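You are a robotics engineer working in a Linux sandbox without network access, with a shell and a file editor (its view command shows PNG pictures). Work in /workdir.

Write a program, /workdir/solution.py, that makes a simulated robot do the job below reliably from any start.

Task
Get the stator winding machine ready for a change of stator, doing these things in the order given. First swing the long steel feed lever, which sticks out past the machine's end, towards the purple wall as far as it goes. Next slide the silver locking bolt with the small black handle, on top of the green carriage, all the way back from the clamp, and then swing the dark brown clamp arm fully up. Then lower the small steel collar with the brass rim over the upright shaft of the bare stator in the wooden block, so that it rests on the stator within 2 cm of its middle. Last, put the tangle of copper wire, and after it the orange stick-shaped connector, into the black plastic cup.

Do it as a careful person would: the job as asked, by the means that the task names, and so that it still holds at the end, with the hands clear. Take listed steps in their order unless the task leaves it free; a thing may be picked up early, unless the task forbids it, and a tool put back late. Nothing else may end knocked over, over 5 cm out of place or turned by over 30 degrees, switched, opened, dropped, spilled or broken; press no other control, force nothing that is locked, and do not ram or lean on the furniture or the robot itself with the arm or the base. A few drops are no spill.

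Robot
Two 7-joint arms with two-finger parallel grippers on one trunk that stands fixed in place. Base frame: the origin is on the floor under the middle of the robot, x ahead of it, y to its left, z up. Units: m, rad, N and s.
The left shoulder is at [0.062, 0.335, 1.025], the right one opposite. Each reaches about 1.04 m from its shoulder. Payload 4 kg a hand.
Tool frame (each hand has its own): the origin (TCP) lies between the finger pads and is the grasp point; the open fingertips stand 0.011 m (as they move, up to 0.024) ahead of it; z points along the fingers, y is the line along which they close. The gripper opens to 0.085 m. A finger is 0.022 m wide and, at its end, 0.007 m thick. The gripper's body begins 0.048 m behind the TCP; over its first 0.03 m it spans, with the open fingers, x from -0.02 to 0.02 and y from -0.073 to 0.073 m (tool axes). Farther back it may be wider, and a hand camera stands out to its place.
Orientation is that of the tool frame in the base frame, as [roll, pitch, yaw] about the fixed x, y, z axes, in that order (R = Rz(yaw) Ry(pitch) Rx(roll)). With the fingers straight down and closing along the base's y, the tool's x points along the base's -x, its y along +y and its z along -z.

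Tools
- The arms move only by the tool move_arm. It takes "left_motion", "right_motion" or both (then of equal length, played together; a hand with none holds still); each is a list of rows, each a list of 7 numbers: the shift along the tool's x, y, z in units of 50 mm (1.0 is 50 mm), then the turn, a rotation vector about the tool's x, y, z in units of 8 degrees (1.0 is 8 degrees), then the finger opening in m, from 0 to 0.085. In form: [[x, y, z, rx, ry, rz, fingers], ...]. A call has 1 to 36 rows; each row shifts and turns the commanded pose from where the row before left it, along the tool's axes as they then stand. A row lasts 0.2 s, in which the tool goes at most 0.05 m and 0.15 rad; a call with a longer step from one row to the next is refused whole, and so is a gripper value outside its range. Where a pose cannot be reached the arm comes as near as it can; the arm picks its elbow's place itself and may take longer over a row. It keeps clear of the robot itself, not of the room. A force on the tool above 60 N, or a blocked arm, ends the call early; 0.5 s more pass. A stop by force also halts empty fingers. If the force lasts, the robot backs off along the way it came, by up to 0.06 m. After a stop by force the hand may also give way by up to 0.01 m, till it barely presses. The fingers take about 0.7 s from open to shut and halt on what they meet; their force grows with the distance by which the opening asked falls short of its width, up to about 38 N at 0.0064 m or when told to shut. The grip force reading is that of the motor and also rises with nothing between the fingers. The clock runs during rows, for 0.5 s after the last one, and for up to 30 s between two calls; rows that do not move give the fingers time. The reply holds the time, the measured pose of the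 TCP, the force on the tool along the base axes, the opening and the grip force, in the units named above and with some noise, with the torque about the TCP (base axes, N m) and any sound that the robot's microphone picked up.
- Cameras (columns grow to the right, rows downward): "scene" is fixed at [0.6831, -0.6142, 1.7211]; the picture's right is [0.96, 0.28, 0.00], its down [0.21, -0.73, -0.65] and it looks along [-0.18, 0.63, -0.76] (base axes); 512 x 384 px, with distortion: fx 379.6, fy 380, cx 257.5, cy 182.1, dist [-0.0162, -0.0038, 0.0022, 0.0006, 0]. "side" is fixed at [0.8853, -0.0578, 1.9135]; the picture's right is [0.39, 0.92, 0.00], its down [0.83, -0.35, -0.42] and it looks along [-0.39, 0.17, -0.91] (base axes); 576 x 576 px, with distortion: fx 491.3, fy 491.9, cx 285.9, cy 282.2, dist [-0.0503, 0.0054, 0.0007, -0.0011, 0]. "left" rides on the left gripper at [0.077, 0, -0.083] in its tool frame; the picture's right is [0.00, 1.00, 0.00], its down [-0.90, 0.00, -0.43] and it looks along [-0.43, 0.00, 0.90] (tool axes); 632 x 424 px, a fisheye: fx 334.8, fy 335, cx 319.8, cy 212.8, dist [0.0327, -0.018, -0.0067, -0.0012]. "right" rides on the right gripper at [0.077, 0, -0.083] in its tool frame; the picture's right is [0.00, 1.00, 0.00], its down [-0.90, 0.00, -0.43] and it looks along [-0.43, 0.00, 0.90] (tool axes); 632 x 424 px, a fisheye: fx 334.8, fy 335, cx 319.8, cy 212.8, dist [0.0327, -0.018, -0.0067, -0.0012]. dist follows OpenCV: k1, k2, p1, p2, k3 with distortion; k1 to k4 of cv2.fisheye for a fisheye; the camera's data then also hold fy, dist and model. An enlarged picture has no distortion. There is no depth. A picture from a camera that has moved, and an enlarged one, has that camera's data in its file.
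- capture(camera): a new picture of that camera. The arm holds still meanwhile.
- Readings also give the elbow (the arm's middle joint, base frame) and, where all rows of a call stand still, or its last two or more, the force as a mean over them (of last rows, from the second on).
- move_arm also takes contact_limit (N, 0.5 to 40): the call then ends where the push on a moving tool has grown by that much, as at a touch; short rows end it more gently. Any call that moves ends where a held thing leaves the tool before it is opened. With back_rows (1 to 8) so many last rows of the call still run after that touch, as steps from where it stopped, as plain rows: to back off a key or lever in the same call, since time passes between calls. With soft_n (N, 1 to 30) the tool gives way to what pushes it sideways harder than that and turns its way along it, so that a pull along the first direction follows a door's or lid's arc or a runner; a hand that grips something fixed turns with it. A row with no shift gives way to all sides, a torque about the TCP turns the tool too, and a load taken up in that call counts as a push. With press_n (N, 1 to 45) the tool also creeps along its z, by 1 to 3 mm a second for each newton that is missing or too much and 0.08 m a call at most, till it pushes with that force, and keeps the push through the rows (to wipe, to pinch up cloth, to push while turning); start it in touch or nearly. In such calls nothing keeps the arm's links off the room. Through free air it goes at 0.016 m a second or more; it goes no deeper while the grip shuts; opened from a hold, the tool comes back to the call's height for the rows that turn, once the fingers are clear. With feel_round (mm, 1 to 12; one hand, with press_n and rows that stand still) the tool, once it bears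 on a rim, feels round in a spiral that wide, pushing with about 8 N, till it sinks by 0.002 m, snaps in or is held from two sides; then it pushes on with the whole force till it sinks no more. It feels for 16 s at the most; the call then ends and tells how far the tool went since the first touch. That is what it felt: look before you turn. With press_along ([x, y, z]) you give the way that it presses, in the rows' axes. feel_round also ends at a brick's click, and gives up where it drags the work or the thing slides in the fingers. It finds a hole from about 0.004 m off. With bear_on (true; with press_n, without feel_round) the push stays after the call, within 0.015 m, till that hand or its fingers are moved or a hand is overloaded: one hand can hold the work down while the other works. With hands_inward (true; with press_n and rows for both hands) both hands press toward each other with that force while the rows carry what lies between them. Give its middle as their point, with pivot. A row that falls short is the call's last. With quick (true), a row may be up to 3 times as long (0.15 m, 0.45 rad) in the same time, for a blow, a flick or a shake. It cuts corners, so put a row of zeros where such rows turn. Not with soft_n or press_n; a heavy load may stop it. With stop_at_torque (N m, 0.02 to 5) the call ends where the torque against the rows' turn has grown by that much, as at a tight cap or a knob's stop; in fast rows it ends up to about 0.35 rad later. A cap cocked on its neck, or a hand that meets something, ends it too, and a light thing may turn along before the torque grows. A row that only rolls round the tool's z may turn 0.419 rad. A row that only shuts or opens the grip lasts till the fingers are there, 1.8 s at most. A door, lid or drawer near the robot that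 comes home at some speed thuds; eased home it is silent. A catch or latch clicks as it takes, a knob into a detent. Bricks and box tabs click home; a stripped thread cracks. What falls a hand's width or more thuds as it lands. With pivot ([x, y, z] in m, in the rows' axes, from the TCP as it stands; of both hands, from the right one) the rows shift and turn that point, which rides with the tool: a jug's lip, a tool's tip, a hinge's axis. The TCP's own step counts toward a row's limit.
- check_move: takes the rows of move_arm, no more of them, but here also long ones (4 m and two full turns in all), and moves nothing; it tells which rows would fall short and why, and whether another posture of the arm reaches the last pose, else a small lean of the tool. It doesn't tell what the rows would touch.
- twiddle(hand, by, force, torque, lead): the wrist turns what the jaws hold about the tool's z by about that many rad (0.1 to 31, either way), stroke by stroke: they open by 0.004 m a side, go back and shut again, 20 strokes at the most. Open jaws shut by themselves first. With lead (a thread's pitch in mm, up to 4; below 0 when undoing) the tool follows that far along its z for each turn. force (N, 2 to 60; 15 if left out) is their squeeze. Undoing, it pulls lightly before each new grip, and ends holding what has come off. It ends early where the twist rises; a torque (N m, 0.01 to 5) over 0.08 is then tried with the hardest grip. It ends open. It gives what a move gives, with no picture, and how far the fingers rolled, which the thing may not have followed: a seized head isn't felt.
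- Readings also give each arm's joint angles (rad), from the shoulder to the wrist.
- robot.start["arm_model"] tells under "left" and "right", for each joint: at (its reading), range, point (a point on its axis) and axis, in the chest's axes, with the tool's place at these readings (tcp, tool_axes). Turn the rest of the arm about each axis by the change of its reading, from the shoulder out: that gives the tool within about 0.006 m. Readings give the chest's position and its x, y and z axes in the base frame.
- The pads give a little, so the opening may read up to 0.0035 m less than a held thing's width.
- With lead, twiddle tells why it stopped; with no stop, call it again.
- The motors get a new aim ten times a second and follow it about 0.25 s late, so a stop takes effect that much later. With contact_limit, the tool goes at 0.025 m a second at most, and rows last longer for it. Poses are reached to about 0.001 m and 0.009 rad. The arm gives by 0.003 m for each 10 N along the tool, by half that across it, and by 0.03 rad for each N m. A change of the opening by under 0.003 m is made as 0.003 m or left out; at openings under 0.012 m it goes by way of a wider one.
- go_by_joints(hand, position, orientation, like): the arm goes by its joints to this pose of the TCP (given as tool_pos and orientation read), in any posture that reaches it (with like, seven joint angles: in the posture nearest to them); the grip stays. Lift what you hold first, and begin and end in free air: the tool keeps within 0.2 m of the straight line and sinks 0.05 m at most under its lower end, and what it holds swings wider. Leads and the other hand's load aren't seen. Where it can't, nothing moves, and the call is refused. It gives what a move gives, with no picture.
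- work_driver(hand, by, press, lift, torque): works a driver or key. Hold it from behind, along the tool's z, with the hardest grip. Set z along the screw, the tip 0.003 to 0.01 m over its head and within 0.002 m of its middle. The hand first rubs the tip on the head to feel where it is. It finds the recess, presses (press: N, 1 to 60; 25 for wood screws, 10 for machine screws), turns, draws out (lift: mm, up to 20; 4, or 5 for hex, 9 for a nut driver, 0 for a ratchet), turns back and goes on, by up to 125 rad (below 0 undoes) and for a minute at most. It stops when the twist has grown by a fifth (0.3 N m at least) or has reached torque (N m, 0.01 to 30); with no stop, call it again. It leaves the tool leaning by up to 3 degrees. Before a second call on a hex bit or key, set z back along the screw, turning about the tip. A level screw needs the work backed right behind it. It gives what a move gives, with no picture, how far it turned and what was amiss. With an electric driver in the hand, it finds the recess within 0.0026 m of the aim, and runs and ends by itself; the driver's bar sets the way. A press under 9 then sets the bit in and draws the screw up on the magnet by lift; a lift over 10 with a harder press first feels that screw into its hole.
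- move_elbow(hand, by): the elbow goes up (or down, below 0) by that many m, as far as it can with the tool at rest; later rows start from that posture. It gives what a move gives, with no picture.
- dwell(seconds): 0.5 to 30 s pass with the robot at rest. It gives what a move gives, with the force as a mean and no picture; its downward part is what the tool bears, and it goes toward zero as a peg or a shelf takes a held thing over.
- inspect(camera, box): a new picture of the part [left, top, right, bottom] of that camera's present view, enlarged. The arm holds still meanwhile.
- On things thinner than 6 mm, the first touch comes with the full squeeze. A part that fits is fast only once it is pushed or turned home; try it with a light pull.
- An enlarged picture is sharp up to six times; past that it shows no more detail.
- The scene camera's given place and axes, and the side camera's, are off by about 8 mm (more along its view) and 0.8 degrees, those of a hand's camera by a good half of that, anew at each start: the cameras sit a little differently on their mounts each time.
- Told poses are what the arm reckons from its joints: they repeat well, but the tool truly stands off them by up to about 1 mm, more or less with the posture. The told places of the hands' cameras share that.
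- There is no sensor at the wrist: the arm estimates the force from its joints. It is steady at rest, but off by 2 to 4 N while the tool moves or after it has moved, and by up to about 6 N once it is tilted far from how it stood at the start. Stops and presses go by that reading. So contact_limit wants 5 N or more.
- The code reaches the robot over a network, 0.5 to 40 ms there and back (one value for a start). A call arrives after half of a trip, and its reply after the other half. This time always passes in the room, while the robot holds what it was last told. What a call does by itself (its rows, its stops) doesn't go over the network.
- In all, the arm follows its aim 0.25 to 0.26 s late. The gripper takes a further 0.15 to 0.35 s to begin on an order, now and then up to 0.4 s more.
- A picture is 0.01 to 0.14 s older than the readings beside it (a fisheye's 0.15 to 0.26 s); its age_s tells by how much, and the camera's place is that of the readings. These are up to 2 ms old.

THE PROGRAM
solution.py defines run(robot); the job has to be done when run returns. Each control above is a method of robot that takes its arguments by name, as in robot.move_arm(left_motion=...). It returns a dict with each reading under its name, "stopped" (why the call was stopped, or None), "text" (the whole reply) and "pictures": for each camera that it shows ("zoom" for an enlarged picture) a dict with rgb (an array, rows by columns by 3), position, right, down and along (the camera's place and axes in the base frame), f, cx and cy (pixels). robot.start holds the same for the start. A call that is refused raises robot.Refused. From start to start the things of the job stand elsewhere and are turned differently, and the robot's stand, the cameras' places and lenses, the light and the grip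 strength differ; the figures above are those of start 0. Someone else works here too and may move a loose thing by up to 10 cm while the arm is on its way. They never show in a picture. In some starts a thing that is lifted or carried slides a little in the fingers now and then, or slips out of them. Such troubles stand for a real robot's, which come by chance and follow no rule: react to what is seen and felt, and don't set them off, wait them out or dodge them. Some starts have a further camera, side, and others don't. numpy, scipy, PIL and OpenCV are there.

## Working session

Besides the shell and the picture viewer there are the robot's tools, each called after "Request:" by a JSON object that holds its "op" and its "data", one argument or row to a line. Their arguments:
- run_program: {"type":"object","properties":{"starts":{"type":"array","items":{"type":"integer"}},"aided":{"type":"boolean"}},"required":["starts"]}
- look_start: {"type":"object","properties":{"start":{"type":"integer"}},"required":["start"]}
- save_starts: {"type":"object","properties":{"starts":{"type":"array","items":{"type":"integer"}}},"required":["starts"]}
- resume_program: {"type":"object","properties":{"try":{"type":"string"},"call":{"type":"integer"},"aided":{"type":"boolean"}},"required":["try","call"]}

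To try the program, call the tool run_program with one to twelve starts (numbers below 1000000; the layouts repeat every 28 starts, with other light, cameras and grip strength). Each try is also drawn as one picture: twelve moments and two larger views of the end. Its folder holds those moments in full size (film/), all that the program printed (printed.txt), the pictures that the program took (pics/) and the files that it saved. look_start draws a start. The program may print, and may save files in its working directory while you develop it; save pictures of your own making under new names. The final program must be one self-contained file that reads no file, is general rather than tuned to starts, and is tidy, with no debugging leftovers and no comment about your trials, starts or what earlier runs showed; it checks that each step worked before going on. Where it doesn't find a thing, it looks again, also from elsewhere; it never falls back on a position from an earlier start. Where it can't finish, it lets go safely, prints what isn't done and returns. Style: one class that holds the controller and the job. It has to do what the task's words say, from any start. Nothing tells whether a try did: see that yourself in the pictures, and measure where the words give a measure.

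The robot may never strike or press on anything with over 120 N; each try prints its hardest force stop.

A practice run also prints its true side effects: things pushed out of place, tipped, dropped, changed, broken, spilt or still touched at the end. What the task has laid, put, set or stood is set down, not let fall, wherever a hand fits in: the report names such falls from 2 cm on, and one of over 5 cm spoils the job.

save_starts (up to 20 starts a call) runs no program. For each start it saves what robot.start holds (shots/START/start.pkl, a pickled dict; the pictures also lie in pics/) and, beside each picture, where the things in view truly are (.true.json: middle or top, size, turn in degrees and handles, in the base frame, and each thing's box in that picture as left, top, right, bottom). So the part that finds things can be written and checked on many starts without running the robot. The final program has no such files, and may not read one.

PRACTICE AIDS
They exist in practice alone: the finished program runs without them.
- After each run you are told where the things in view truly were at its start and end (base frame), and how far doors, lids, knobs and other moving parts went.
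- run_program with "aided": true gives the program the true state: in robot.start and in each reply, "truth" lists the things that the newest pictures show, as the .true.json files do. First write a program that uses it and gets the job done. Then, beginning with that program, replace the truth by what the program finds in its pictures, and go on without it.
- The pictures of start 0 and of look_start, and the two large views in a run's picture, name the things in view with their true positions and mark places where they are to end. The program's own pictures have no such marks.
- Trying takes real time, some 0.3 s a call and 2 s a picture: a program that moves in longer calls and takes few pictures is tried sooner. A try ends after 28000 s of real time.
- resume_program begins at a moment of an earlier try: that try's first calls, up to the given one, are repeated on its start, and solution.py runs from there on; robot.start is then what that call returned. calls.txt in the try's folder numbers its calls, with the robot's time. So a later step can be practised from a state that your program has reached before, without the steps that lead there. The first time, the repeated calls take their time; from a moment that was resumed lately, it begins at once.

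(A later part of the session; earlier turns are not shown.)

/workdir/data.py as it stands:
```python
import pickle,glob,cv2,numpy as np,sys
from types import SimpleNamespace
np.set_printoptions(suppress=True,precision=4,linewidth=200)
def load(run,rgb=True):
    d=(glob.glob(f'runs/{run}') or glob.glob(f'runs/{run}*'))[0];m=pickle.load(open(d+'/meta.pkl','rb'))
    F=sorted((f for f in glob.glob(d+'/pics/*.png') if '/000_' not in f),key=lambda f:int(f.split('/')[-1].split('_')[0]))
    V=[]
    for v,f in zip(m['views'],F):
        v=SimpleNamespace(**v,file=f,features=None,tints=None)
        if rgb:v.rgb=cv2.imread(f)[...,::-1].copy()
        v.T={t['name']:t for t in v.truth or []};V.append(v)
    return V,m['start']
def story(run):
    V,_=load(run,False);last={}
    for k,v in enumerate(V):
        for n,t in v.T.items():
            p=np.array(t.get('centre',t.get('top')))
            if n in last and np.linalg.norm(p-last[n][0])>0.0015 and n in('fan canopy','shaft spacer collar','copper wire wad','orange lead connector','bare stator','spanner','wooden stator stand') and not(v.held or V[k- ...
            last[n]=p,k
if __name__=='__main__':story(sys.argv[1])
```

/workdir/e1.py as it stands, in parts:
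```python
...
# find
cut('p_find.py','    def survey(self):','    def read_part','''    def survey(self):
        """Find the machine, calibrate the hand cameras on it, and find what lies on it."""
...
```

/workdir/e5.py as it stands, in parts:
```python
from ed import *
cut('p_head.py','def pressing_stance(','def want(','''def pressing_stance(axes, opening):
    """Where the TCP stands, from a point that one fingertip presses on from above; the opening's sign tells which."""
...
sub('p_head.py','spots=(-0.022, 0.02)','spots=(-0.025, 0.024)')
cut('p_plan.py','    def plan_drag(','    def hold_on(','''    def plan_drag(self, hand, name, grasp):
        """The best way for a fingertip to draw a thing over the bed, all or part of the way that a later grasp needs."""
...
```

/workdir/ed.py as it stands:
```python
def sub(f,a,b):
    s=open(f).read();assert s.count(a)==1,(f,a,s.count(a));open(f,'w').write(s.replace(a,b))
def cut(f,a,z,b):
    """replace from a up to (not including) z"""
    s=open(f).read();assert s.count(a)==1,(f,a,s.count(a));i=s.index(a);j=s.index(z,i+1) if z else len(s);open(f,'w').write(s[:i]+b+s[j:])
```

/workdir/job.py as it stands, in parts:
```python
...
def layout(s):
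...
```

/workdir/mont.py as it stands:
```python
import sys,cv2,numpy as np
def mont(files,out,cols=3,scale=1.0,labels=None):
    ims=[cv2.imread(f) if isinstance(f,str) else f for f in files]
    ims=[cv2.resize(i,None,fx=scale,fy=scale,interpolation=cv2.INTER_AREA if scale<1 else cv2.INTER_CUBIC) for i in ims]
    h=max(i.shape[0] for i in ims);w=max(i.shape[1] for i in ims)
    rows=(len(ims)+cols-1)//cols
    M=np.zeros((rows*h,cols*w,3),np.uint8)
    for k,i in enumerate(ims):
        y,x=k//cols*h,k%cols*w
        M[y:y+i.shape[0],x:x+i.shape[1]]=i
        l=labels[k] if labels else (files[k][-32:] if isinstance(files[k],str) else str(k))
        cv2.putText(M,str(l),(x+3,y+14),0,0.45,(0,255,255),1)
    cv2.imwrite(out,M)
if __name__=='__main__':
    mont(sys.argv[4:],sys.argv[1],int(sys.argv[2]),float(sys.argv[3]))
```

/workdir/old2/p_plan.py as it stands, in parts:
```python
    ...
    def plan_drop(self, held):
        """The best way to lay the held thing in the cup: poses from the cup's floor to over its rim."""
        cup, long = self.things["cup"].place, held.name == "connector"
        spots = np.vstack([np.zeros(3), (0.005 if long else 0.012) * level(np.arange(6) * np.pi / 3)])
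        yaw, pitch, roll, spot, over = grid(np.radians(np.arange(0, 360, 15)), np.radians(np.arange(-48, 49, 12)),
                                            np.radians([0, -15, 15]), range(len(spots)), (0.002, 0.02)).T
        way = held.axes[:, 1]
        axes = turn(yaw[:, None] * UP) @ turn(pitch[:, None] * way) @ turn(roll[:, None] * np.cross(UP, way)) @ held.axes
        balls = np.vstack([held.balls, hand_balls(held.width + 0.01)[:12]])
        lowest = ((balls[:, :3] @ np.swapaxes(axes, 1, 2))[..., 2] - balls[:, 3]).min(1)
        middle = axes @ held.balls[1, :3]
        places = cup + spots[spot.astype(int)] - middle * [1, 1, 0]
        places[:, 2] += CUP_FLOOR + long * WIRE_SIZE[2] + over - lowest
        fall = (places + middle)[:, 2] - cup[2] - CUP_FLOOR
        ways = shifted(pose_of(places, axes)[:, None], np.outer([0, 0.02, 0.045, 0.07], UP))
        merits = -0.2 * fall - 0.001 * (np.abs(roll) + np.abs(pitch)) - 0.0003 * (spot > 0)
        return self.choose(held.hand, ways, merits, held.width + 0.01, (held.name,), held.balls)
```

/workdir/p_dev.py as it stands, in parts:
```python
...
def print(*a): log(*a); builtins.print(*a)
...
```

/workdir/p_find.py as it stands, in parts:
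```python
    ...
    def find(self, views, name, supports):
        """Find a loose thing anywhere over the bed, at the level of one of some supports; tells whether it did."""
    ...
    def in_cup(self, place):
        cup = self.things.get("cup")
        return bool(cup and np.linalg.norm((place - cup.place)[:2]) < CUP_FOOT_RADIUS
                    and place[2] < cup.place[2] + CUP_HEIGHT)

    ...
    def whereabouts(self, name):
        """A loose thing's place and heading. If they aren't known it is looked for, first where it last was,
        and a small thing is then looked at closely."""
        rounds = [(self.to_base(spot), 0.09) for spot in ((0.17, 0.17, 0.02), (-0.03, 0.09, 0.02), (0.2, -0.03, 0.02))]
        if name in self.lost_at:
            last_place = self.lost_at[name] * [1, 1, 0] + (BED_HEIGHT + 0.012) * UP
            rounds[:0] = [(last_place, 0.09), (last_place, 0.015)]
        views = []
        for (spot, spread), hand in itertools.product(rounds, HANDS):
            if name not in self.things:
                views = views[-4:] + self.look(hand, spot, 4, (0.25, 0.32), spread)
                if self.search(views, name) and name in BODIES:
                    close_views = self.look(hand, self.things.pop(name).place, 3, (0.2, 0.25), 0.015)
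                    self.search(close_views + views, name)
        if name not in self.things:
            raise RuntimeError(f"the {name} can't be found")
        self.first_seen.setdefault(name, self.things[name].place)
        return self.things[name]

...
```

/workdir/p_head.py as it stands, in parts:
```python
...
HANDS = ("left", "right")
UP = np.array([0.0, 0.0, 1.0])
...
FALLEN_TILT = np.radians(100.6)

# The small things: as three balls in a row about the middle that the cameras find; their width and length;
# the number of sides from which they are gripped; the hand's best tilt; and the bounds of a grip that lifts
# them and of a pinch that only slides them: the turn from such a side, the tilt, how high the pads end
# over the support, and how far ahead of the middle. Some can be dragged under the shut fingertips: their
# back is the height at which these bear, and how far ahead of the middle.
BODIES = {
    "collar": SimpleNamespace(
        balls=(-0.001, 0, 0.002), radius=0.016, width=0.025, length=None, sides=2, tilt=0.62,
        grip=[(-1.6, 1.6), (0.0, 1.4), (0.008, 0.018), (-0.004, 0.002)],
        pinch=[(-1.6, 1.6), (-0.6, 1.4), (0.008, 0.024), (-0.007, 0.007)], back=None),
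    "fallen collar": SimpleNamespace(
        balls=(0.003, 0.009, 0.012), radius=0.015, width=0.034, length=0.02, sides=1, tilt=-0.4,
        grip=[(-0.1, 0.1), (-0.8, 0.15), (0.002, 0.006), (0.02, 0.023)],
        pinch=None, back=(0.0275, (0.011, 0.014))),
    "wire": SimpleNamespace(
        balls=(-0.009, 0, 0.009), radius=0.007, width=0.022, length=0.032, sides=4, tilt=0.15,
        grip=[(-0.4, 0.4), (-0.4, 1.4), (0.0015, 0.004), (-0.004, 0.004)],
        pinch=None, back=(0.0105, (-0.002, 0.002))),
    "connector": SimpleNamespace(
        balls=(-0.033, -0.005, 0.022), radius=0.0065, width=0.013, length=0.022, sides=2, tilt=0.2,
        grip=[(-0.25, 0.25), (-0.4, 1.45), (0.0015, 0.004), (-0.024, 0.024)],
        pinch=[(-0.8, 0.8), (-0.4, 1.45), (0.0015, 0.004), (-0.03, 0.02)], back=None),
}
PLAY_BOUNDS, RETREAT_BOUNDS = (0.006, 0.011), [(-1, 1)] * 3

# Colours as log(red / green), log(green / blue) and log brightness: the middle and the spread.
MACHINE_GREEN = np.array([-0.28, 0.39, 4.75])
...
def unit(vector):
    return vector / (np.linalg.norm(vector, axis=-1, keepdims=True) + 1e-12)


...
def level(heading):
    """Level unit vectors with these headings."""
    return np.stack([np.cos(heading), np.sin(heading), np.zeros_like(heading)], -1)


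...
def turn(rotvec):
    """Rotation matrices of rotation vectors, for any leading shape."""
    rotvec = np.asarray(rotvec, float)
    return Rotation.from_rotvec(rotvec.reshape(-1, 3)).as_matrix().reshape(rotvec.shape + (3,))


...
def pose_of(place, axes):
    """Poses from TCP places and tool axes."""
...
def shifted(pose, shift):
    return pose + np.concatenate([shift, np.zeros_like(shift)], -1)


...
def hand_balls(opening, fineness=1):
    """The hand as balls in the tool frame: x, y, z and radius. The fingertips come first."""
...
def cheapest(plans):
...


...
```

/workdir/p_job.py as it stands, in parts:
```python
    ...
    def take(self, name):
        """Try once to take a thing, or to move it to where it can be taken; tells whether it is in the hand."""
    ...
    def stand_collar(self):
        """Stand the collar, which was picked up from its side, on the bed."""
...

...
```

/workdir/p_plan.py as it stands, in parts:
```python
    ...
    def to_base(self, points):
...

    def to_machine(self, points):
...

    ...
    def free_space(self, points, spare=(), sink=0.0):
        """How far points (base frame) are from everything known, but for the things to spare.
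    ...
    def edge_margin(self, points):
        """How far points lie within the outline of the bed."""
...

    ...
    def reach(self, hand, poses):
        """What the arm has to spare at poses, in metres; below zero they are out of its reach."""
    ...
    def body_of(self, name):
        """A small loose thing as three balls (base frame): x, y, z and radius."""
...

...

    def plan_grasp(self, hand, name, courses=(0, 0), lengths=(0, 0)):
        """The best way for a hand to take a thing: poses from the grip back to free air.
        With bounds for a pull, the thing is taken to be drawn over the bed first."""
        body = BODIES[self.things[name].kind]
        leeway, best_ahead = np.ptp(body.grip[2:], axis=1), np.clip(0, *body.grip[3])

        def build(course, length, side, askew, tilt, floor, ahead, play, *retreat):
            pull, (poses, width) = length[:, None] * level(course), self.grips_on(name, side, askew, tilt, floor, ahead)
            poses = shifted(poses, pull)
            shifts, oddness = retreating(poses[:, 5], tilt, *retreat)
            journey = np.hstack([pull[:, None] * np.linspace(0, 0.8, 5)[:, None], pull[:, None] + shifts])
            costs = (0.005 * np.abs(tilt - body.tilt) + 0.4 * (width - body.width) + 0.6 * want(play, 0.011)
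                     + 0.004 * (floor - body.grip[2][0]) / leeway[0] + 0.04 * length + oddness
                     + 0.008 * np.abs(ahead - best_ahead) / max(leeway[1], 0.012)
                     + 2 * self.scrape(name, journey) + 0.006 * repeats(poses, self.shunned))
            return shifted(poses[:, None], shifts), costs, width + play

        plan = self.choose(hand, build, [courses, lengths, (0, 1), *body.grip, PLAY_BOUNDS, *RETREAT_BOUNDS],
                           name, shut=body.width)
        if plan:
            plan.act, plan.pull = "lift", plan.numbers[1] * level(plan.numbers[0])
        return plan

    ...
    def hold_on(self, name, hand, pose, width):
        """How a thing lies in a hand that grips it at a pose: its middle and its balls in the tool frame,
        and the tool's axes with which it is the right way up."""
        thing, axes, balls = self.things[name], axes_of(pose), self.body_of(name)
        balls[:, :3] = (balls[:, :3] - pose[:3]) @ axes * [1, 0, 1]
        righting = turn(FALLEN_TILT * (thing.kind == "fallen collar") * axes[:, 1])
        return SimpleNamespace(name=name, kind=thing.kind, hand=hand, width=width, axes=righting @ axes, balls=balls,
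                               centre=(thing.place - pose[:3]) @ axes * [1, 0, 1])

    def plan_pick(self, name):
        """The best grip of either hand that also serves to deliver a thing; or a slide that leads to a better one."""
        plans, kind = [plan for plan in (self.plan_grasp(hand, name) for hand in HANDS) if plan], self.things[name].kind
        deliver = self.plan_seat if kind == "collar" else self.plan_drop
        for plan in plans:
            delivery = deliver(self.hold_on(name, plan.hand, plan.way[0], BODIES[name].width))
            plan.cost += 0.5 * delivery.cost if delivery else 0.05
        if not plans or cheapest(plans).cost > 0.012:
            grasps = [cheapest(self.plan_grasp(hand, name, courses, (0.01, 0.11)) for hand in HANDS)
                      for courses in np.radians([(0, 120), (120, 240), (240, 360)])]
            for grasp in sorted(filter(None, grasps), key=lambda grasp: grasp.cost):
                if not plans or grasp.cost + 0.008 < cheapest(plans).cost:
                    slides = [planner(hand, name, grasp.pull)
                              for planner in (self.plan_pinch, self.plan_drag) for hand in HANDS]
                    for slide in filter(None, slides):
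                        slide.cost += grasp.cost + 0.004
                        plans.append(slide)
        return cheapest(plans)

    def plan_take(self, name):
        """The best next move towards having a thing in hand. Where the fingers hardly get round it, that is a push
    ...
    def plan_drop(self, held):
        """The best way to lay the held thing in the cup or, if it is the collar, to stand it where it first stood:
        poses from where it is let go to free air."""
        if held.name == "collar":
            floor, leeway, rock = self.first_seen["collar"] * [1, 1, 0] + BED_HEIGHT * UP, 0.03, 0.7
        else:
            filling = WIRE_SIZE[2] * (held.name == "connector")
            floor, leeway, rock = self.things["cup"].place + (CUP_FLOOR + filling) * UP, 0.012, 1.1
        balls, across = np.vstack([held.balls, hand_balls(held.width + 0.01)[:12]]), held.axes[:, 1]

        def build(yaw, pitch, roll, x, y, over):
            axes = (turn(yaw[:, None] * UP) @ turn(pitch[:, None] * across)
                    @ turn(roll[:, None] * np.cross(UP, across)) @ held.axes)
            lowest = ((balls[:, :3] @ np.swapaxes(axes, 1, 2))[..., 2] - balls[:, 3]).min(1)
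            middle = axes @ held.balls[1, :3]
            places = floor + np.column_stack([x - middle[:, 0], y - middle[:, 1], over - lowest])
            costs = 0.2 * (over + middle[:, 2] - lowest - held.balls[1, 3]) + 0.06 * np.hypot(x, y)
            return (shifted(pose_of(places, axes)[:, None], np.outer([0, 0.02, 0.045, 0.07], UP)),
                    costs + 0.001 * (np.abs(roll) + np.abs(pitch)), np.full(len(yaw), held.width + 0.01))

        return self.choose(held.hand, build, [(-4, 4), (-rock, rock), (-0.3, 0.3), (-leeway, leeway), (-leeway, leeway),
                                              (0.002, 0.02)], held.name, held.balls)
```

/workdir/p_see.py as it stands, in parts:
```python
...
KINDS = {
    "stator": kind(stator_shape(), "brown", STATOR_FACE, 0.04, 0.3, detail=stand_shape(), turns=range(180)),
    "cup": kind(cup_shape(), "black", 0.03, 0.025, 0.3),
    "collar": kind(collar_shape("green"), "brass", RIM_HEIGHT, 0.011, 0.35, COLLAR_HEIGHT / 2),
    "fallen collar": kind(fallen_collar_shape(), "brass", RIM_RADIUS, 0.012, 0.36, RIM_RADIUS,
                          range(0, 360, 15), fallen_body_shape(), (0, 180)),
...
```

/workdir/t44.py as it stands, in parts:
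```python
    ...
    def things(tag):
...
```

```bash
cd /workdir && cp good3/solution.py solution.py && cat cov.py
```

```text
# cov.py kind n seed : planner coverage for displaced things
from job import *
import time,sys
np.set_printoptions(suppress=True,precision=3,linewidth=200)
kind,n,seed=sys.argv[1],int(sys.argv[2]),int(sys.argv[3]);name=kind.split()[-1];rng=np.random.default_rng(seed)
def show(p):
    if not p:return None
    return f"{p.act} {p.hand} c{p.cost*1e3:.1f} gap{p.gap*1e3:.1f} o{p.opening:.3f} pull{(p.pull@J.machine.axes)[:2]} tilt{np.linalg.norm(p.way[0,3:5]):.2f}"
k=0
while k<n:
    s=int(rng.integers(28));J=layout(s);J.first_seen={name:J.things[name].place}
    if name=='connector':J.things.pop('collar')
    p=J.things[name].place+rng.uniform(0.03,0.09)*level(rng.uniform(0,7));p[2]=0.85+KINDS[kind].middle
    h=rng.uniform(0,6.28) if kind=='fallen collar' else J.things[name].heading
    J.things[name]=SimpleNamespace(kind=kind,place=p,heading=h);b=J.body_of(name)
    if (J.free_space(b[:,:3],(name,),1.0)-b[:,3]).min()<0.002 or J.edge_margin(p)<0.015:continue
    k+=1;t=time.time();print(s,J.to_machine(p)[:2],round(np.degrees(h)-45)%360,show(J.plan_take(name)),round(time.time()-t),flush=True)
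```

```bash
cd /workdir && cat > /tmp/e.py <<'E'
from ed import *
sub('p_plan.py',"name, shut=body.width)\n        if plan:\n            plan.act, plan.pull = \"lift\"","name, shut=BODIES[name].width)\n        if plan:\n            plan.act, plan.pull = \"lift\"")
E
PYTHONPATH=. python3 /tmp/e.py && cat > cov2.py <<'E'
# cov2.py kind n seed rmin rmax [pinch]: chain of plans for displaced things
from job import *
import time,sys
np.set_printoptions(suppress=True,precision=3,linewidth=200)
kind,n,seed=sys.argv[1],int(sys.argv[2]),int(sys.argv[3]);name=kind.split()[-1];rng=np.random.default_rng(seed)
r0,r1=float(sys.argv[4]),float(sys.argv[5])
if len(sys.argv)>6:
    BODIES['fallen collar'].pinch=[(-1.8,1.8),(-0.4,1.4),(0.002,0.012),(0.011,0.013)];BODIES['fallen collar'].length=0.034
def show(p):
    if not p:return 'NONE'
    return f"{p.act}{'' if p.opening else '0'} {p.hand[0]} c{p.cost*1e3:.0f} g{p.gap*1e3:.1f} |{np.linalg.norm(p.pull)*1e3:.0f}|"
k=0
while k<n:
    s=int(rng.integers(28));J=layout(s);J.first_seen={name:J.things[name].place}
    if name=='connector':J.things.pop('collar')
    p=J.things[name].place+rng.uniform(r0,r1)*level(rng.uniform(0,7));p[2]=0.85+KINDS[kind].middle
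    h=rng.uniform(0,6.28) if kind=='fallen collar' else J.things[name].heading
    J.things[name]=SimpleNamespace(kind=kind,place=p,heading=h);b=J.body_of(name)
    room=(J.free_space(b[:,:3],(name,),1.0)-b[:,3]).min()
    if room<0.0 or J.edge_margin(p)<0.015 or J.in_cup(p):continue
    k+=1;t=time.time();out=[]
    for _ in range(3):
        q=J.plan_take(name);out.append(show(q))
        if not q or q.act=='lift':break
        J.things[name].place=J.things[name].place+q.pull
    print(s,J.to_machine(p)[:2],round(np.degrees(h)-45)%360,f'room{room*1e3:.0f}',' > '.join(out),round(time.time()-t),flush=True)
E
export OMP_NUM_THREADS=1; (timeout 420 python3 cov2.py 'fallen collar' 40 1 0.01 0.06 > /tmp/a.txt &  timeout 420 python3 cov2.py 'fallen collar' 40 1 0.01 0.06 pinch > /tmp/b.txt; wait); paste -d'\n' /tmp/a.txt /tmp/b.txt | awk 'NR%2==1{a=$0;print} NR%2==0{sub(/.*room/,"        room");print}'
```

```text
13 [0.188 0.154] 296 room2 push0 l c45 g4.2 |32| > slide0 r c32 g7.0 |89| > slide0 l c23 g7.0 |16| 80
        room2 push0 l c44 g4.2 |32| > slide0 r c31 g7.0 |85| > slide l c23 g7.0 |15| 127
3 [0.164 0.145] 100 room19 lift r c12 g5.3 |0| 4
        room19 slide r c9 g7.0 |15| > lift r c3 g7.0 |0| 25
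8 [0.156 0.162] 225 room3 slide0 l c20 g7.0 |107| > lift l c11 g6.7 |0| 15
        room3 slide0 l c20 g7.0 |106| > slide l c8 g7.0 |10| > lift l c2 g7.0 |0| 39
1 [0.178 0.135] 301 room11 slide0 l c23 g7.0 |71| > slide0 l c17 g7.0 |15| > lift l c11 g4.6 |0| 21
        room11 slide0 l c23 g7.0 |72| > slide l c11 g7.0 |33| > lift l c4 g7.0 |0| 29
4 [0.16  0.124] 176 room14 push0 l c45 g7.0 |48| > slide0 l c39 g7.0 |75| > slide0 r c37 g7.0 |17| 186

25 [0.135 0.171] 262 room19 lift l c5 g7.0 |0| 3
```

```bash
cd /workdir && cat > /tmp/e.py <<'E'
from ed import *
sub('p_head.py',"""width=0.034, length=0.02, sides=1, tilt=-0.4,
        grip=[(-0.1, 0.1), (-0.8, 0.15), (0.002, 0.006), (0.02, 0.023)],
        pinch=None, back""","""width=0.034, length=0.034, sides=1, tilt=-0.4,
        grip=[(-0.1, 0.1), (-0.8, 0.15), (0.002, 0.006), (0.02, 0.023)],
        pinch=[(-1.8, 1.8), (-0.4, 1.4), (0.002, 0.012), (0.011, 0.013)], back""")
sub('p_find.py',"""        and a small thing is then looked at closely.\"\"\"""","""        and a small thing is then looked at closely. If it was near the cup, it may have shifted that.\"\"\"""")
sub('p_find.py',"""(0.25, 0.32), spread)
""","""(0.25, 0.32), spread)
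                if name in BODIES and np.linalg.norm(self.whereabouts("cup").place - spot) < 0.12:
                    self.find(views, "cup", (0.0,))
""")
E
PYTHONPATH=. python3 /tmp/e.py && python3 res2.py 061_start151 "job.lost_at['collar'] = job.things.pop('collar').place; job.grip['left'] = 0.05; job.fit_collar()" | tail -1 | cut -c1-100
```

```text
{'left': [0.0009963821376478973, -0.0008229500759004076, 0.007771224180489674, -0.001757093189763517
```

Request:
{"op": "resume_program", "data": {
  "try": "061_start151",
  "call": 99
}}

```text
start 151: the program ran to its end; ended at 1300 s after 413 calls; force stops 0; side effects: shaft collar tipped; picture: runs/064_start151/film.png
truly, at the start (base frame, m): feed lever middle [0.529, -0.178, 0.932], turned to 56.0 degrees (shut 0.0, open 56.0); clamp locking bolt middle [0.806, 0.159, 1.04], slid to 0.055 (shut 0.0, open 0.055); shaft clamp middle [0.843, 0.208, 1.025], turned to -0.0 degrees (shut 0.0, open 115.0); shaft spacer collar middle [0.665, 0.099, 0.865], turned -45.0 degrees; bare stator middle [0.513, 0.004, 0.981], turned -45.0 degrees; copper wire wad middle [0.653, 0.214, 0.855], turned -45.0 degrees; canopy black top [0.601, 0.127, 0.854], turned -45.0 degrees; orange lead connector middle [0.538, -0.167, 0.856], turned -45.0 degrees; wooden stator stand middle [0.513, 0.004, 0.9], turned 45.0 degrees; fan canopy middle [0.601, 0.127, 0.87], turned -45.0 degrees
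truly, at the end (base frame, m): feed lever middle [0.603, -0.264, 0.932], turned to -0.0 degrees (shut 0.0, open 56.0); clamp locking bolt middle [0.717, 0.071, 1.04], slid to 0.0 (shut 0.0, open 0.055); shaft clamp middle [0.758, 0.122, 1.045], turned to 115.0 degrees (shut 0.0, open 115.0); shaft spacer collar middle [0.642, 0.167, 0.864], turned -158.0 degrees; bare stator middle [0.513, 0.004, 0.981], turned -45.0 degrees; copper wire wad middle [0.658, 0.211, 0.855], turned -46.0 degrees; canopy black top [0.589, 0.128, 0.854], turned -36.0 degrees; orange lead connector middle [0.538, -0.167, 0.856], turned -45.0 degrees
truly, parts that move: feed lever turns from 0 (shut) to 56 (open) degrees: 56 at the start, -0 to 56 on the way, -0 at the end; clamp locking bolt slides from 0 (shut) to 55 (open) mm: 55 at the start, -0 to 55 on the way, 0 at the end; shaft clamp turns from 0 (shut) to 115 (open) degrees: -0 at the start, -0 to 115 on the way, 115 at the end; stator slide slides from 0 (shut) to 70 (open) mm: 70 at the start, -0 to 70 on the way, -0 at the end; winding flyer turns from 0 (shut) to 360 (open) degrees: 0 at the start, 0 to 0 on the way, 0 at the end; green inch button slides from 0 (shut) to 4 (open) mm: -0 at the start, -0 to -0 on the way, -0 at the end
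origin [ 0.647 -0.152  0.85 ]
Traceback (most recent call last):
  File "solution.py", line 1806, in run
    job.lost_at['collar'] = job.things.pop('collar').place; job.grip['left'] = 0.05; job.fit_collar()
                                                                                     ~~~~~~~~~~~~~~^^
  File "solution.py", line 1642, in fit_collar
    raise RuntimeError("the collar doesn't go onto the shaft")
RuntimeError: the collar doesn't go onto the shaft
```

```bash
cd /workdir && cp good3/solution.py solution.py; grep -v "snap\|^  \[" runs/064_start151/log.txt | cut -c1-170 | grep -v "find cup\|fit_thing" | head -120; grep -c . runs/064_start151/log.txt; grep -i "force\|contact" runs/064_start151/log.txt | cut -c1-200 | head -20
```

```text
* find collar False   
* find collar True <f[0.6587 0.1297 0.872 ] h278 q1.05>  
* find collar True <f[0.6617 0.1325 0.867 ] h289 q1.01>  
* plan_take collar <left [0.666, 0.12, 0.904, 0.387, -0.185, -0.446] o0.000 gap7.0 c32.8 slide [-0.0157  0.038   0.    ]>   
* confirm collar True   
* watch collar True   
* watch collar True   
* slide  None   
* take collar False   
* find collar True <f[0.6392 0.172  0.867 ] h267 q1.31>  
* find collar True <f[0.6392 0.1722 0.867 ] h266 q1.19>  
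* plan_take collar <left [0.645, 0.164, 0.902, 0.041, 0.035, 0.701] o0.000 gap5.8 c31.5 slide [-0.0131  0.0158  0.    ]>   
* confirm collar True   
* watch collar True   
* watch collar True   
* slide  None   
* take collar False   
* find collar True <f[0.6389 0.1684 0.867 ] h278 q1.22>  
* find collar True <f[0.639  0.1687 0.867 ] h277 q1.20>  
* plan_take collar <left [0.641, 0.158, 0.882, -0.085, -0.065, -2.489] o0.058 gap4.5 c34.5 slide [ 0.0221 -0.0003  0.    ]>   
* confirm collar True   
* watch collar True   
* confirm collar True   
* watch collar True   
* slide  None   
* take collar False   
* find collar True <f[0.6638 0.1632 0.867 ] h302 q1.23>  
* find collar True <f[0.6642 0.163  0.867 ] h308 q1.16>  
* plan_take collar <left [0.672, 0.152, 0.904, 0.016, -0.372, -1.528] o0.000 gap7.0 c30.9 slide [-0.0429  0.034   0.    ]>   
* confirm collar True   
* watch collar False   
* take collar False   
* plan_take collar <left [0.671, 0.155, 0.904, 0.161, -0.223, -0.945] o0.000 gap7.0 c47.2 slide [-0.0197  0.0081  0.    ]>   
* confirm collar True   
* watch collar True   
* watch collar True   
* slide  None   
* take collar False   
* find collar True <f[0.6413 0.1767 0.867 ] h306 q1.12>  
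* find collar True <f[0.6419 0.1763 0.867 ] h312 q1.20>  
* plan_take collar <left [0.648, 0.166, 0.885, 0.171, 0.151, 0.724] o0.045 gap7.0 c33.1 slide [-0.0091  0.0119  0.    ]>   
* confirm collar True   
* watch collar True   
* confirm collar True   
* watch collar True   
* slide  None   
* take collar False   
* find collar True <f[0.6337 0.1856 0.867 ] h315 q1.33>  
* find collar True <f[0.6337 0.1854 0.867 ] h314 q1.23>  
* plan_take collar <left [0.643, 0.176, 0.876, -0.053, -0.024, 0.42] o0.055 gap7.0 c32.8 slide [0.0023 0.0148 0.    ]>   
* confirm collar True   
* watch collar False   
* take collar False   
* plan_take collar <left [0.645, 0.179, 0.879, 0.013, 0.004, 0.261] o0.055 gap7.0 c31.6 slide [-0.0017  0.0149  0.    ]>   
* confirm collar True   
* watch collar True   
* watch collar True   
* slide  None   
* take collar False   
* find collar True <f[0.635 0.195 0.867] h289 q1.17>  
* find collar True <f[0.6342 0.1898 0.867 ] h282 q1.40>  
* plan_take collar <left [0.637, 0.206, 0.872, 0.427, -0.911, 0.219] o0.000 gap6.1 c43.0 push [-0.0146 -0.0032  0.    ]>   
* watch collar True   
* watch collar True   
* take collar False   
* find collar True <f[0.6332 0.195  0.867 ] h285 q1.44>  
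* find collar True <f[0.6332 0.1948 0.867 ] h286 q1.33>  
* plan_take collar <left [0.635, 0.183, 0.885, 0.097, 0.046, 0.447] o0.050 gap7.0 c37.1 slide [ 0.0137 -0.0192  0.    ]>   
* confirm collar True   
* watch collar True   
* confirm collar True   
* watch collar True   
* slide  None   
* take collar False   
* find collar True <f[0.6477 0.1733 0.867 ] h297 q1.32>  
* find collar True <f[0.6477 0.1729 0.867 ] h300 q1.23>  
* plan_take collar <right [0.651, 0.16, 0.882, 0.46, -0.094, 0.436] o0.026 gap0.9 c53.3 push [-0.0135  0.0233  0.    ]>   
* watch collar True   
* watch collar True   
* take collar False   
* find collar True <f[0.6465 0.1727 0.867 ] h295 q1.64>  
* find collar True <f[0.6467 0.1723 0.867 ] h295 q1.43>  
* plan_take collar <left [0.636, 0.18, 0.878, 0.12, -0.347, -0.129] o0.000 gap7.0 c45.2 push [ 0.0063 -0.0136  0.    ]>   
* watch collar True   
* watch collar True   
* take collar False   
* find collar True <f[0.6503 0.1624 0.867 ] h302 q1.24>  
* find collar True <f[0.6505 0.1622 0.867 ] h302 q1.20>  
* plan_take collar <left [0.655, 0.161, 0.878, 0.095, -0.177, 0.348] o0.055 gap7.0 c43.2 push [ 0.0263 -0.0425  0.    ]>   
* watch collar True   
* watch collar True   
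* take collar False   
* find collar True <f[0.6746 0.1216 0.867 ] h292 q1.50>  
* find collar True <f[0.6736 0.121  0.867 ] h293 q1.63>  
* plan_take collar <left [0.676, 0.112, 0.904, 0.392, -0.395, -0.789] o0.000 gap7.0 c32.9 slide [-0.0353  0.0529  0.    ]>   
* confirm collar True   
* watch collar True   
* watch collar True   
* slide  None   
* take collar False   
Traceback (most recent call last):
  File "solution.py", line 1806, in run
    job.lost_at['collar'] = job.things.pop('collar').place; job.grip['left'] = 0.05; job.fit_collar()
                                                                                     ~~~~~~~~~~~~~~^^
  File "solution.py", line 1642, in fit_collar
    raise RuntimeError("the collar doesn't go onto the shaft")
RuntimeError: the collar doesn't go onto the shaft

cpu 807.883347468
436
  [66] t390 l n1 [0.6427, 0.164, 0.9053] F[0.6, -0.9, 0.9] o0.0 g21.2 q[0.4, 0.8, 0.1, 1.1, -0.1, 1.2, -0.9] stopped in row 1 (left hand): the force on the tool changed by as much as w  
  [141] t591 l n1 [0.6712, 0.1551, 0.9017] F[0.5, 0.4, 1.7] o0.0 g16.3 q[-0.2, 0.9, -0.7, 1.2, 0.5, 1.0, 0.4] stopped in row 1 (left hand): the force on the tool changed by as much as w  
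  [247] t858 l n5 [0.6556, 0.2144, 0.8804] F[2.6, 0.2, 1.7] o0.0 g21.1 q[-0.4, 0.9, -0.2, 1.7, -1.2, 0.9, 1.0] stopped in row 3 (left hand): the force on the tool changed by as much as w  
  [313] t1036 r n5 [0.6716, 0.132, 0.8954] F[-0.9, -0.5, 0.1] o0.0261 g0.0 q[0.8, 1.1, 0.0, 0.7, 0.4, 1.1, -0.5] stopped in row 3 (right hand): the force on the tool changed by as much as   
```

```bash
cd /workdir && ps aux --sort=-%cpu | head -4 | cut -c1-150; uptime; cat > t72.py <<'E'
from job import *
import time
np.set_printoptions(suppress=True,precision=3)
J=layout(151);J.things['cup'].place=np.array([0.597,0.127,0.85]);J.first_seen['collar']=np.array([0.665,0.099,0.865])
print(J.to_machine(J.things['cup'].place),J.to_machine(J.things['wire'].place),J.to_machine(J.things['stator'].place),J.to_machine(J.first_seen['collar']))
for x,y,h in [(0.6617,0.1325,289),(0.6642,0.163,308),(0.6419,0.1763,312),(0.6337,0.1854,314),(0.6332,0.1948,286),(0.6477,0.1729,300),(0.6736,0.121,293)]+[(0.665,0.099,h) for h in range(0,360,45)]:
    J.things['collar']=SimpleNamespace(kind='fallen collar',place=np.array([x,y,0.867]),heading=np.radians(h));t=time.time()
    out=[]
    for hand in HANDS:
        p=J.plan_grasp(hand,'collar')
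        if p:
            d=J.plan_drop(J.hold_on('collar',hand,p.way[0],0.025))
            out.append(f"{hand} c{p.cost*1e3:.0f} g{p.gap*1e3:.1f} tilt{p.numbers[4]:.2f} reach{J.reach(hand,p.way).min()*1e3:.0f} del {d and round(d.cost*1e3)}")
    print(J.to_machine(J.things['collar'].place)[:2],h-45,out,round(time.time()-t,1),flush=True)
E
OMP_NUM_THREADS=1 timeout 200 python3 t72.py
```

```text
USER       PID %CPU %MEM    VSZ   RSS TTY      STAT START   TIME COMMAND
agent    15648 10.0  0.1   7112  4232 ?        R    02:47   0:00 ps aux --sort=-%cpu
root         1  0.1  0.3  64040 12504 ?        S<Ll Dec26   2:13 /process_api --firecracker-init --addr 0.0.0.0:2024 --max-ws-buffer-size 32768 --bloc
 02:47:53 up 20:19,  0 users,  load average: 0.02, 0.10, 0.22
[0.162 0.233 0.   ] [0.263 0.255 0.005] [0.016 0.205 0.   ] [0.19  0.165 0.015]
[0.212 0.191] 244 [] 2.2
[0.235 0.211] 263 [] 1.4
[0.229 0.236] 267 [] 1.7
[0.229 0.248] 269 [] 1.6
[0.235 0.255] 241 [] 2.5
[0.23  0.229] 255 [] 1.4
[0.212 0.174] 248 [] 1.8
[0.19  0.165] -45 [] 0.9
[0.19  0.165] 0 [] 1.8
[0.19  0.165] 45 [] 2.2
[0.19  0.165] 90 [] 2.8
[0.19  0.165] 135 [] 2.1
[0.19  0.165] 180 [] 1.8
[0.19  0.165] 225 [] 2.3
[0.19  0.165] 270 [] 1.3
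```

```bash
cd /workdir && cat > t73.py <<'E'
from job import *
import time,sys
np.set_printoptions(suppress=True,precision=3)
J=layout(151);J.things['cup'].place=np.array([0.597,0.127,0.85]);J.first_seen['collar']=np.array([0.665,0.099,0.865])
w=float(sys.argv[1]);BODIES['fallen collar'].width=w;BODIES['fallen collar'].length=0.02
for h in (90,135,180,250):
  print('heading',h)
  for v in (0.165,0.145,0.125):
    row=[]
    for u in (0.13,0.15,0.17,0.19):
      J.things['collar']=SimpleNamespace(kind='fallen collar',place=J.to_base([u,v,0.017]),heading=np.radians(h+45))
      ps=[J.plan_grasp(hand,'collar') for hand in HANDS];p=cheapest(ps)
      row.append(f"{p.hand[0]} c{p.cost*1e3:2.0f} g{p.gap*1e3:4.1f} t{p.numbers[4]:5.2f}" if p else '        -        ')
    print(v,' | '.join(row),flush=True)
E
export OMP_NUM_THREADS=1; (timeout 200 python3 t73.py 0.034 > /tmp/a.txt & timeout 200 python3 t73.py 0.027 > /tmp/b.txt; wait); cat /tmp/a.txt /tmp/b.txt
```

```text
heading 90
0.165         -         |         -         |         -         |         -        
0.145         -         |         -         | r c17 g 2.0 t-0.28 |         -        
0.125         -         |         -         | r c 8 g 5.0 t-0.52 |         -        
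heading 135
0.165         -         |         -         |         -         |         -        
0.145         -         |         -         |         -         | r c14 g 2.0 t-0.10
0.125         -         |         -         |         -         |         -        
heading 180
0.165         -         |         -         |         -         |         -        
0.145         -         |         -         |         -         |         -        
0.125         -         |         -         |         -         |         -        
heading 250
0.165         -         |         -         |         -         |         -        
0.145         -         |         -         |         -         |         -        
0.125         -         |         -         |         -         |         -        
heading 90
0.165         -         |         -         |         -         |         -        
0.145         -         |         -         | r c16 g 2.0 t-0.29 |         -        
0.125         -         |         -         | r c 7 g 5.7 t-0.53 |         -        
heading 135
0.165         -         |         -         |         -         |         -        
0.145         -         |         -         |         -         | r c13 g 2.1 t-0.10
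0.125         -         |         -         |         -         | r c23 g-0.8 t-0.14
heading 180
0.165         -         |         -         |         -         |         -        
0.145         -         |         -         |         -         |         -        
0.125         -         |         -         |         -         |         -        
heading 250
0.165         -         |         -         |         -         |         -        
0.145         -         |         -         |         -         |         -        
0.125         -         |         -         |         -         |         -        
```

```bash
cd /workdir && cat > /tmp/e.py <<'E'
from ed import *
cut('p_head.py',"# The small things: as three balls","PLAY_BOUNDS, RETREAT",'''# The small things: as three balls in a row about the middle that the cameras find; their width and length;
# the number of sides from which they are gripped; the hand's best tilt; and the bounds of the grips that lift
# them and of a pinch that only slides them: the turn from such a side, the tilt, how high the pads end
# over the support, and how far ahead of the middle. Some can be dragged under the shut fingertips: their
# back is the height at which these bear, and how far ahead of the middle.
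BODIES = {
    "collar": SimpleNamespace(
        balls=(-0.001, 0, 0.002), radius=0.016, width=0.025, length=None, sides=2, tilt=0.62,
        grips=[[(-1.6, 1.6), (0.0, 1.4), (0.008, 0.018), (-0.004, 0.002)]],
        pinch=[(-1.6, 1.6), (-0.6, 1.4), (0.008, 0.024), (-0.007, 0.007)], back=None),
    "fallen collar": SimpleNamespace(
        balls=(0.003, 0.009, 0.012), radius=0.015, width=0.034, length=0.034, sides=1, tilt=-0.4,
        grips=[[(-0.1, 0.1), (-0.8, 0.15), (0.002, 0.006), (0.02, 0.023)],
               [(1.4, 1.75), (-0.8, 1.1), (0.012, 0.016), (0.011, 0.014)],
               [(-1.75, -1.4), (-0.8, 1.1), (0.012, 0.016), (0.011, 0.014)]],
        pinch=None, back=(0.0275, (0.011, 0.014))),
    "wire": SimpleNamespace(
        balls=(-0.009, 0, 0.009), radius=0.007, width=0.022, length=0.032, sides=4, tilt=0.15,
        grips=[[(-0.4, 0.4), (-0.4, 1.4), (0.0015, 0.004), (-0.004, 0.004)]],
        pinch=None, back=(0.0105, (-0.002, 0.002))),
    "connector": SimpleNamespace(
        balls=(-0.033, -0.005, 0.022), radius=0.0065, width=0.013, length=0.022, sides=2, tilt=0.2,
        grips=[[(-0.25, 0.25), (-0.4, 1.45), (0.0015, 0.004), (-0.024, 0.024)]],
        pinch=[(-0.8, 0.8), (-0.4, 1.45), (0.0015, 0.004), (-0.03, 0.02)], back=None),
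}
''')
sub('p_plan.py','''def plan_grasp(self, hand, name, courses=(0, 0), lengths=(0, 0)):
        """The best way for a hand to take a thing: poses''','''def plan_grasp(self, hand, grip, name, courses=(0, 0), lengths=(0, 0)):
        """The best way for a hand to take a thing in a grip: poses''')
sub('p_plan.py',"np.ptp(body.grip[2:], axis=1), np.clip(0, *body.grip[3])","np.ptp(grip[2:], axis=1), np.clip(0, *grip[3])")
sub('p_plan.py',"body.grip[2][0]","grip[2][0]")
sub('p_plan.py',"*body.grip, PLAY","*grip, PLAY")
sub('p_plan.py','''        righting = turn(FALLEN_TILT * (thing.kind == "fallen collar") * axes[:, 1])
''','''        tilt = np.pi / 2 if abs(axes[:, 1] @ level(thing.heading)) > 0.7 else FALLEN_TILT
        righting = turn(tilt * (thing.kind == "fallen collar") * level(thing.heading - np.pi / 2))
''')
sub('p_plan.py','''and the tool's axes with which it is the right way up."""''','''and the tool's axes with which it is the right way up. A grip by its ends levels a fallen collar."""''')
sub('p_plan.py','''        plans, kind = [plan for plan in (self.plan_grasp(hand, name) for hand in HANDS) if plan], self.things[name].kind
''','''        kind = self.things[name].kind
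        choices = list(itertools.product(HANDS, BODIES[kind].grips))
        plans = list(filter(None, (self.plan_grasp(*choice, name) for choice in choices)))
''')
sub('p_plan.py',"self.plan_grasp(hand, name, courses, (0.01, 0.11)) for hand in HANDS)","self.plan_grasp(*choice, name, courses, (0.01, 0.11)) for choice in choices)")
sub('p_plan.py','''        poses from where it is let go to free air."""''','''        poses from where it is let go, up along the pads, to free air."""''')
sub('p_plan.py','''        balls, across = np.vstack([held.balls, hand_balls(held.width + 0.01)[:12]]), held.axes[:, 1]
''','''        balls = np.vstack([held.balls, hand_balls(held.width + 0.01)[:12]])
        across = held.axes[:, 1 if abs(held.axes[2, 1]) < 0.7 else 0]
''')
sub('p_plan.py','''            return (shifted(pose_of(places, axes)[:, None], np.outer([0, 0.02, 0.045, 0.07], UP)),
''','''            upward = unit(UP - axes[:, 2:, 1] * axes[..., 1])[:, None]
            return (shifted(pose_of(places, axes)[:, None], np.array([[0], [0.02], [0.045], [0.07]]) * upward),
''')
E
PYTHONPATH=. python3 /tmp/e.py && cat > t72.py <<'E'
from job import *
import time,sys
np.set_printoptions(suppress=True,precision=3)
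J=layout(151);J.things['cup'].place=np.array([0.597,0.127,0.85]);J.first_seen['collar']=np.array([0.665,0.099,0.865])
cases=[(0.6617,0.1325,289),(0.6642,0.163,308),(0.6419,0.1763,312),(0.6337,0.1854,314),(0.6332,0.1948,286),(0.6477,0.1729,300),(0.6736,0.121,293)]+[(0.665,0.099,h) for h in range(0,360,45)]
for x,y,h in cases[int(sys.argv[1])::2]:
    J.things['collar']=SimpleNamespace(kind='fallen collar',place=np.array([x,y,0.867]),heading=np.radians(h));t=time.time()
    out=[]
    for hand in HANDS:
      for k,g in enumerate(BODIES['fallen collar'].grips):
        p=J.plan_grasp(hand,g,'collar')
        if p:
            H=J.hold_on('collar',hand,p.way[0],0.025 if k==0 else 0.03);d=J.plan_drop(H)
            out.append(f"{hand[0]}{k} c{p.cost*1e3:.0f} g{p.gap*1e3:.1f} t{p.numbers[4]:.2f} del {d and (round(d.cost*1e3),round(d.gap*1e3,1),d.numbers[1:3].round(2).tolist())}")
    print(J.to_machine(J.things['collar'].place)[:2],h-45,out,round(time.time()-t,1),flush=True)
E
export OMP_NUM_THREADS=1; (timeout 200 python3 t72.py 0 > /tmp/a.txt & timeout 200 python3 t72.py 1 > /tmp/b.txt; wait); cat /tmp/a.txt /tmp/b.txt | sed 's/np.float64//g'
```

```text
[0.212 0.191] 244 ['l1 c8 g4.9 t0.25 del (9, (6.4), [0.7, -0.25])', 'l2 c9 g4.1 t-0.01 del (10, (5.9), [-0.7, -0.01])', 'r1 c9 g4.5 t0.27 del None'] 9.7
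[0.229 0.236] 267 ['l1 c8 g7.0 t-0.26 del (9, (6.0), [0.7, -0.12])', 'l2 c8 g7.0 t-0.18 del (13, (3.7), [-0.7, -0.15])', 'r1 c11 g6.8 t0.29 del (15, (2.1), [0.7, -0.28])'] 7.5
[0.235 0.255] 241 ['l1 c8 g3.2 t-0.12 del (11, (3.8), [0.7, -0.16])', 'l2 c13 g2.5 t0.07 del (13, (2.9), [-0.7, -0.07])'] 7.8
[0.212 0.174] 248 ['l1 c17 g1.9 t0.68 del (13, (3.7), [0.63, 0.19])', 'l2 c21 g0.1 t-0.02 del (15, (3.9), [-0.7, -0.15])', 'r1 c17 g1.8 t0.68 del None'] 9.6
[0.19  0.165] 0 ['l1 c13 g2.0 t-0.45 del (9, (5.9), [0.7, -0.11])', 'l2 c8 g4.0 t0.43 del (14, (2.2), [-0.7, -0.13])', 'r1 c17 g2.0 t-0.65 del None', 'r2 c21 g2.2 t0.67 del None'] 9.9
[0.19  0.165] 90 [] 9.5
[0.19  0.165] 180 ['l1 c10 g3.1 t0.46 del (8, (6.7), [0.7, -0.08])', 'l2 c16 g0.8 t-0.34 del (14, (2.6), [-0.7, -0.18])', 'r1 c13 g3.5 t0.46 del (17, (0.6), [0.7, 0.2])', 'r2 c9 g6.5 t-0.36 del (8, (7.0), [-0.7, 0.21])'] 9.5
[0.19  0.165] 270 ['l1 c12 g2.0 t0.54 del (9, (5.7), [0.7, -0.0])', 'r1 c12 g2.0 t0.55 del None'] 6.2
[0.235 0.211] 263 ['l1 c17 g0.3 t0.47 del (8, (6.2), [0.7, 0.08])', 'l2 c17 g-0.4 t-0.12 del (12, (3.0), [-0.7, -0.02])', 'r1 c17 g0.3 t0.47 del (17, (0.7), [0.7, 0.2])'] 8.0
[0.229 0.248] 269 ['l1 c12 g5.6 t0.17 del (8, (6.6), [0.7, -0.3])', 'l2 c11 g5.5 t-0.20 del (14, (2.4), [-0.7, -0.22])', 'r1 c13 g4.7 t0.29 del None'] 10.5
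[0.23  0.229] 255 ['l1 c13 g5.1 t0.20 del (9, (5.9), [0.68, -0.04])', 'l2 c12 g5.0 t-0.23 del (11, (5.4), [-0.7, -0.3])', 'r1 c14 g4.6 t0.29 del (20, (-0.1), [0.7, 0.14])'] 10.3
[0.19  0.165] -45 [] 5.3
[0.19  0.165] 45 ['l2 c8 g4.8 t0.39 del (9, (7.0), [-0.7, 0.3])', 'r1 c5 g5.3 t-0.38 del None', 'r2 c7 g3.9 t0.36 del (10, (6.0), [-0.7, 0.04])'] 10.2
[0.19  0.165] 135 [] 9.4
[0.19  0.165] 225 ['l1 c9 g3.6 t0.45 del (9, (5.8), [0.7, 0.13])', 'r1 c9 g3.4 t0.45 del None', 'r2 c7 g7.0 t-0.21 del (13, (3.2), [-0.7, -0.12])'] 8.4
```

```bash
cd /workdir && cat >> p_dev.py <<'E'


def stand_up(job, tries):
    for _ in range(tries):
        if job.whereabouts('collar').kind == 'collar': return print('upright', job.things['collar'].place)
        if job.take('collar'): job.stand_collar()
    print('at last', job.whereabouts('collar'))
E
python3 res2.py 061_start151 "job.lost_at['collar'] = job.things.pop('collar').place; job.grip['left'] = 0.05; stand_up(job, 3)" | tail -1 | cut -c1-100
```

```text
{'left': [0.0009963821376478973, -0.0008229500759004076, 0.007771224180489674, -0.001757093189763517
```

Request:
{"op": "resume_program", "data": {
  "try": "061_start151",
  "call": 99
}}

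```text
start 151: the program ran to its end; ended at 517 s after 131 calls; force stops 0; side effects: shaft collar tipped; picture: runs/065_start151/film.png
truly, at the start (base frame, m): feed lever middle [0.529, -0.178, 0.932], turned to 56.0 degrees (shut 0.0, open 56.0); clamp locking bolt middle [0.806, 0.159, 1.04], slid to 0.055 (shut 0.0, open 0.055); shaft clamp middle [0.843, 0.208, 1.025], turned to -0.0 degrees (shut 0.0, open 115.0); shaft spacer collar middle [0.665, 0.099, 0.865], turned -45.0 degrees; bare stator middle [0.513, 0.004, 0.981], turned -45.0 degrees; copper wire wad middle [0.653, 0.214, 0.855], turned -45.0 degrees; canopy black top [0.601, 0.127, 0.854], turned -45.0 degrees; orange lead connector middle [0.538, -0.167, 0.856], turned -45.0 degrees; wooden stator stand middle [0.513, 0.004, 0.9], turned 45.0 degrees; fan canopy middle [0.601, 0.127, 0.87], turned -45.0 degrees
truly, at the end (base frame, m): feed lever middle [0.603, -0.264, 0.932], turned to -0.0 degrees (shut 0.0, open 56.0); clamp locking bolt middle [0.717, 0.071, 1.04], slid to 0.0 (shut 0.0, open 0.055); shaft clamp middle [0.758, 0.122, 1.045], turned to 115.0 degrees (shut 0.0, open 115.0); shaft spacer collar middle [0.675, 0.062, 0.864], turned 178.0 degrees; bare stator middle [0.513, 0.004, 0.981], turned -45.0 degrees; copper wire wad middle [0.653, 0.214, 0.855], turned -45.0 degrees; canopy black top [0.59, 0.126, 0.854], turned -45.0 degrees; orange lead connector middle [0.538, -0.167, 0.856], turned -45.0 degrees
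truly, parts that move: feed lever turns from 0 (shut) to 56 (open) degrees: 56 at the start, -0 to 56 on the way, -0 at the end; clamp locking bolt slides from 0 (shut) to 55 (open) mm: 55 at the start, 0 to 55 on the way, 0 at the end; shaft clamp turns from 0 (shut) to 115 (open) degrees: -0 at the start, -0 to 115 on the way, 115 at the end; stator slide slides from 0 (shut) to 70 (open) mm: -0 at the start, -0 to -0 on the way, -0 at the end; winding flyer turns from 0 (shut) to 360 (open) degrees: 0 at the start, 0 to 0 on the way, 0 at the end
origin [ 0.647 -0.152  0.85 ]
at last namespace(kind='fallen collar', place=array([0.676 , 0.0741, 0.867 ]), heading=np.float64(4.772388980384689), quality=np.float64(1.301538317551285))
```

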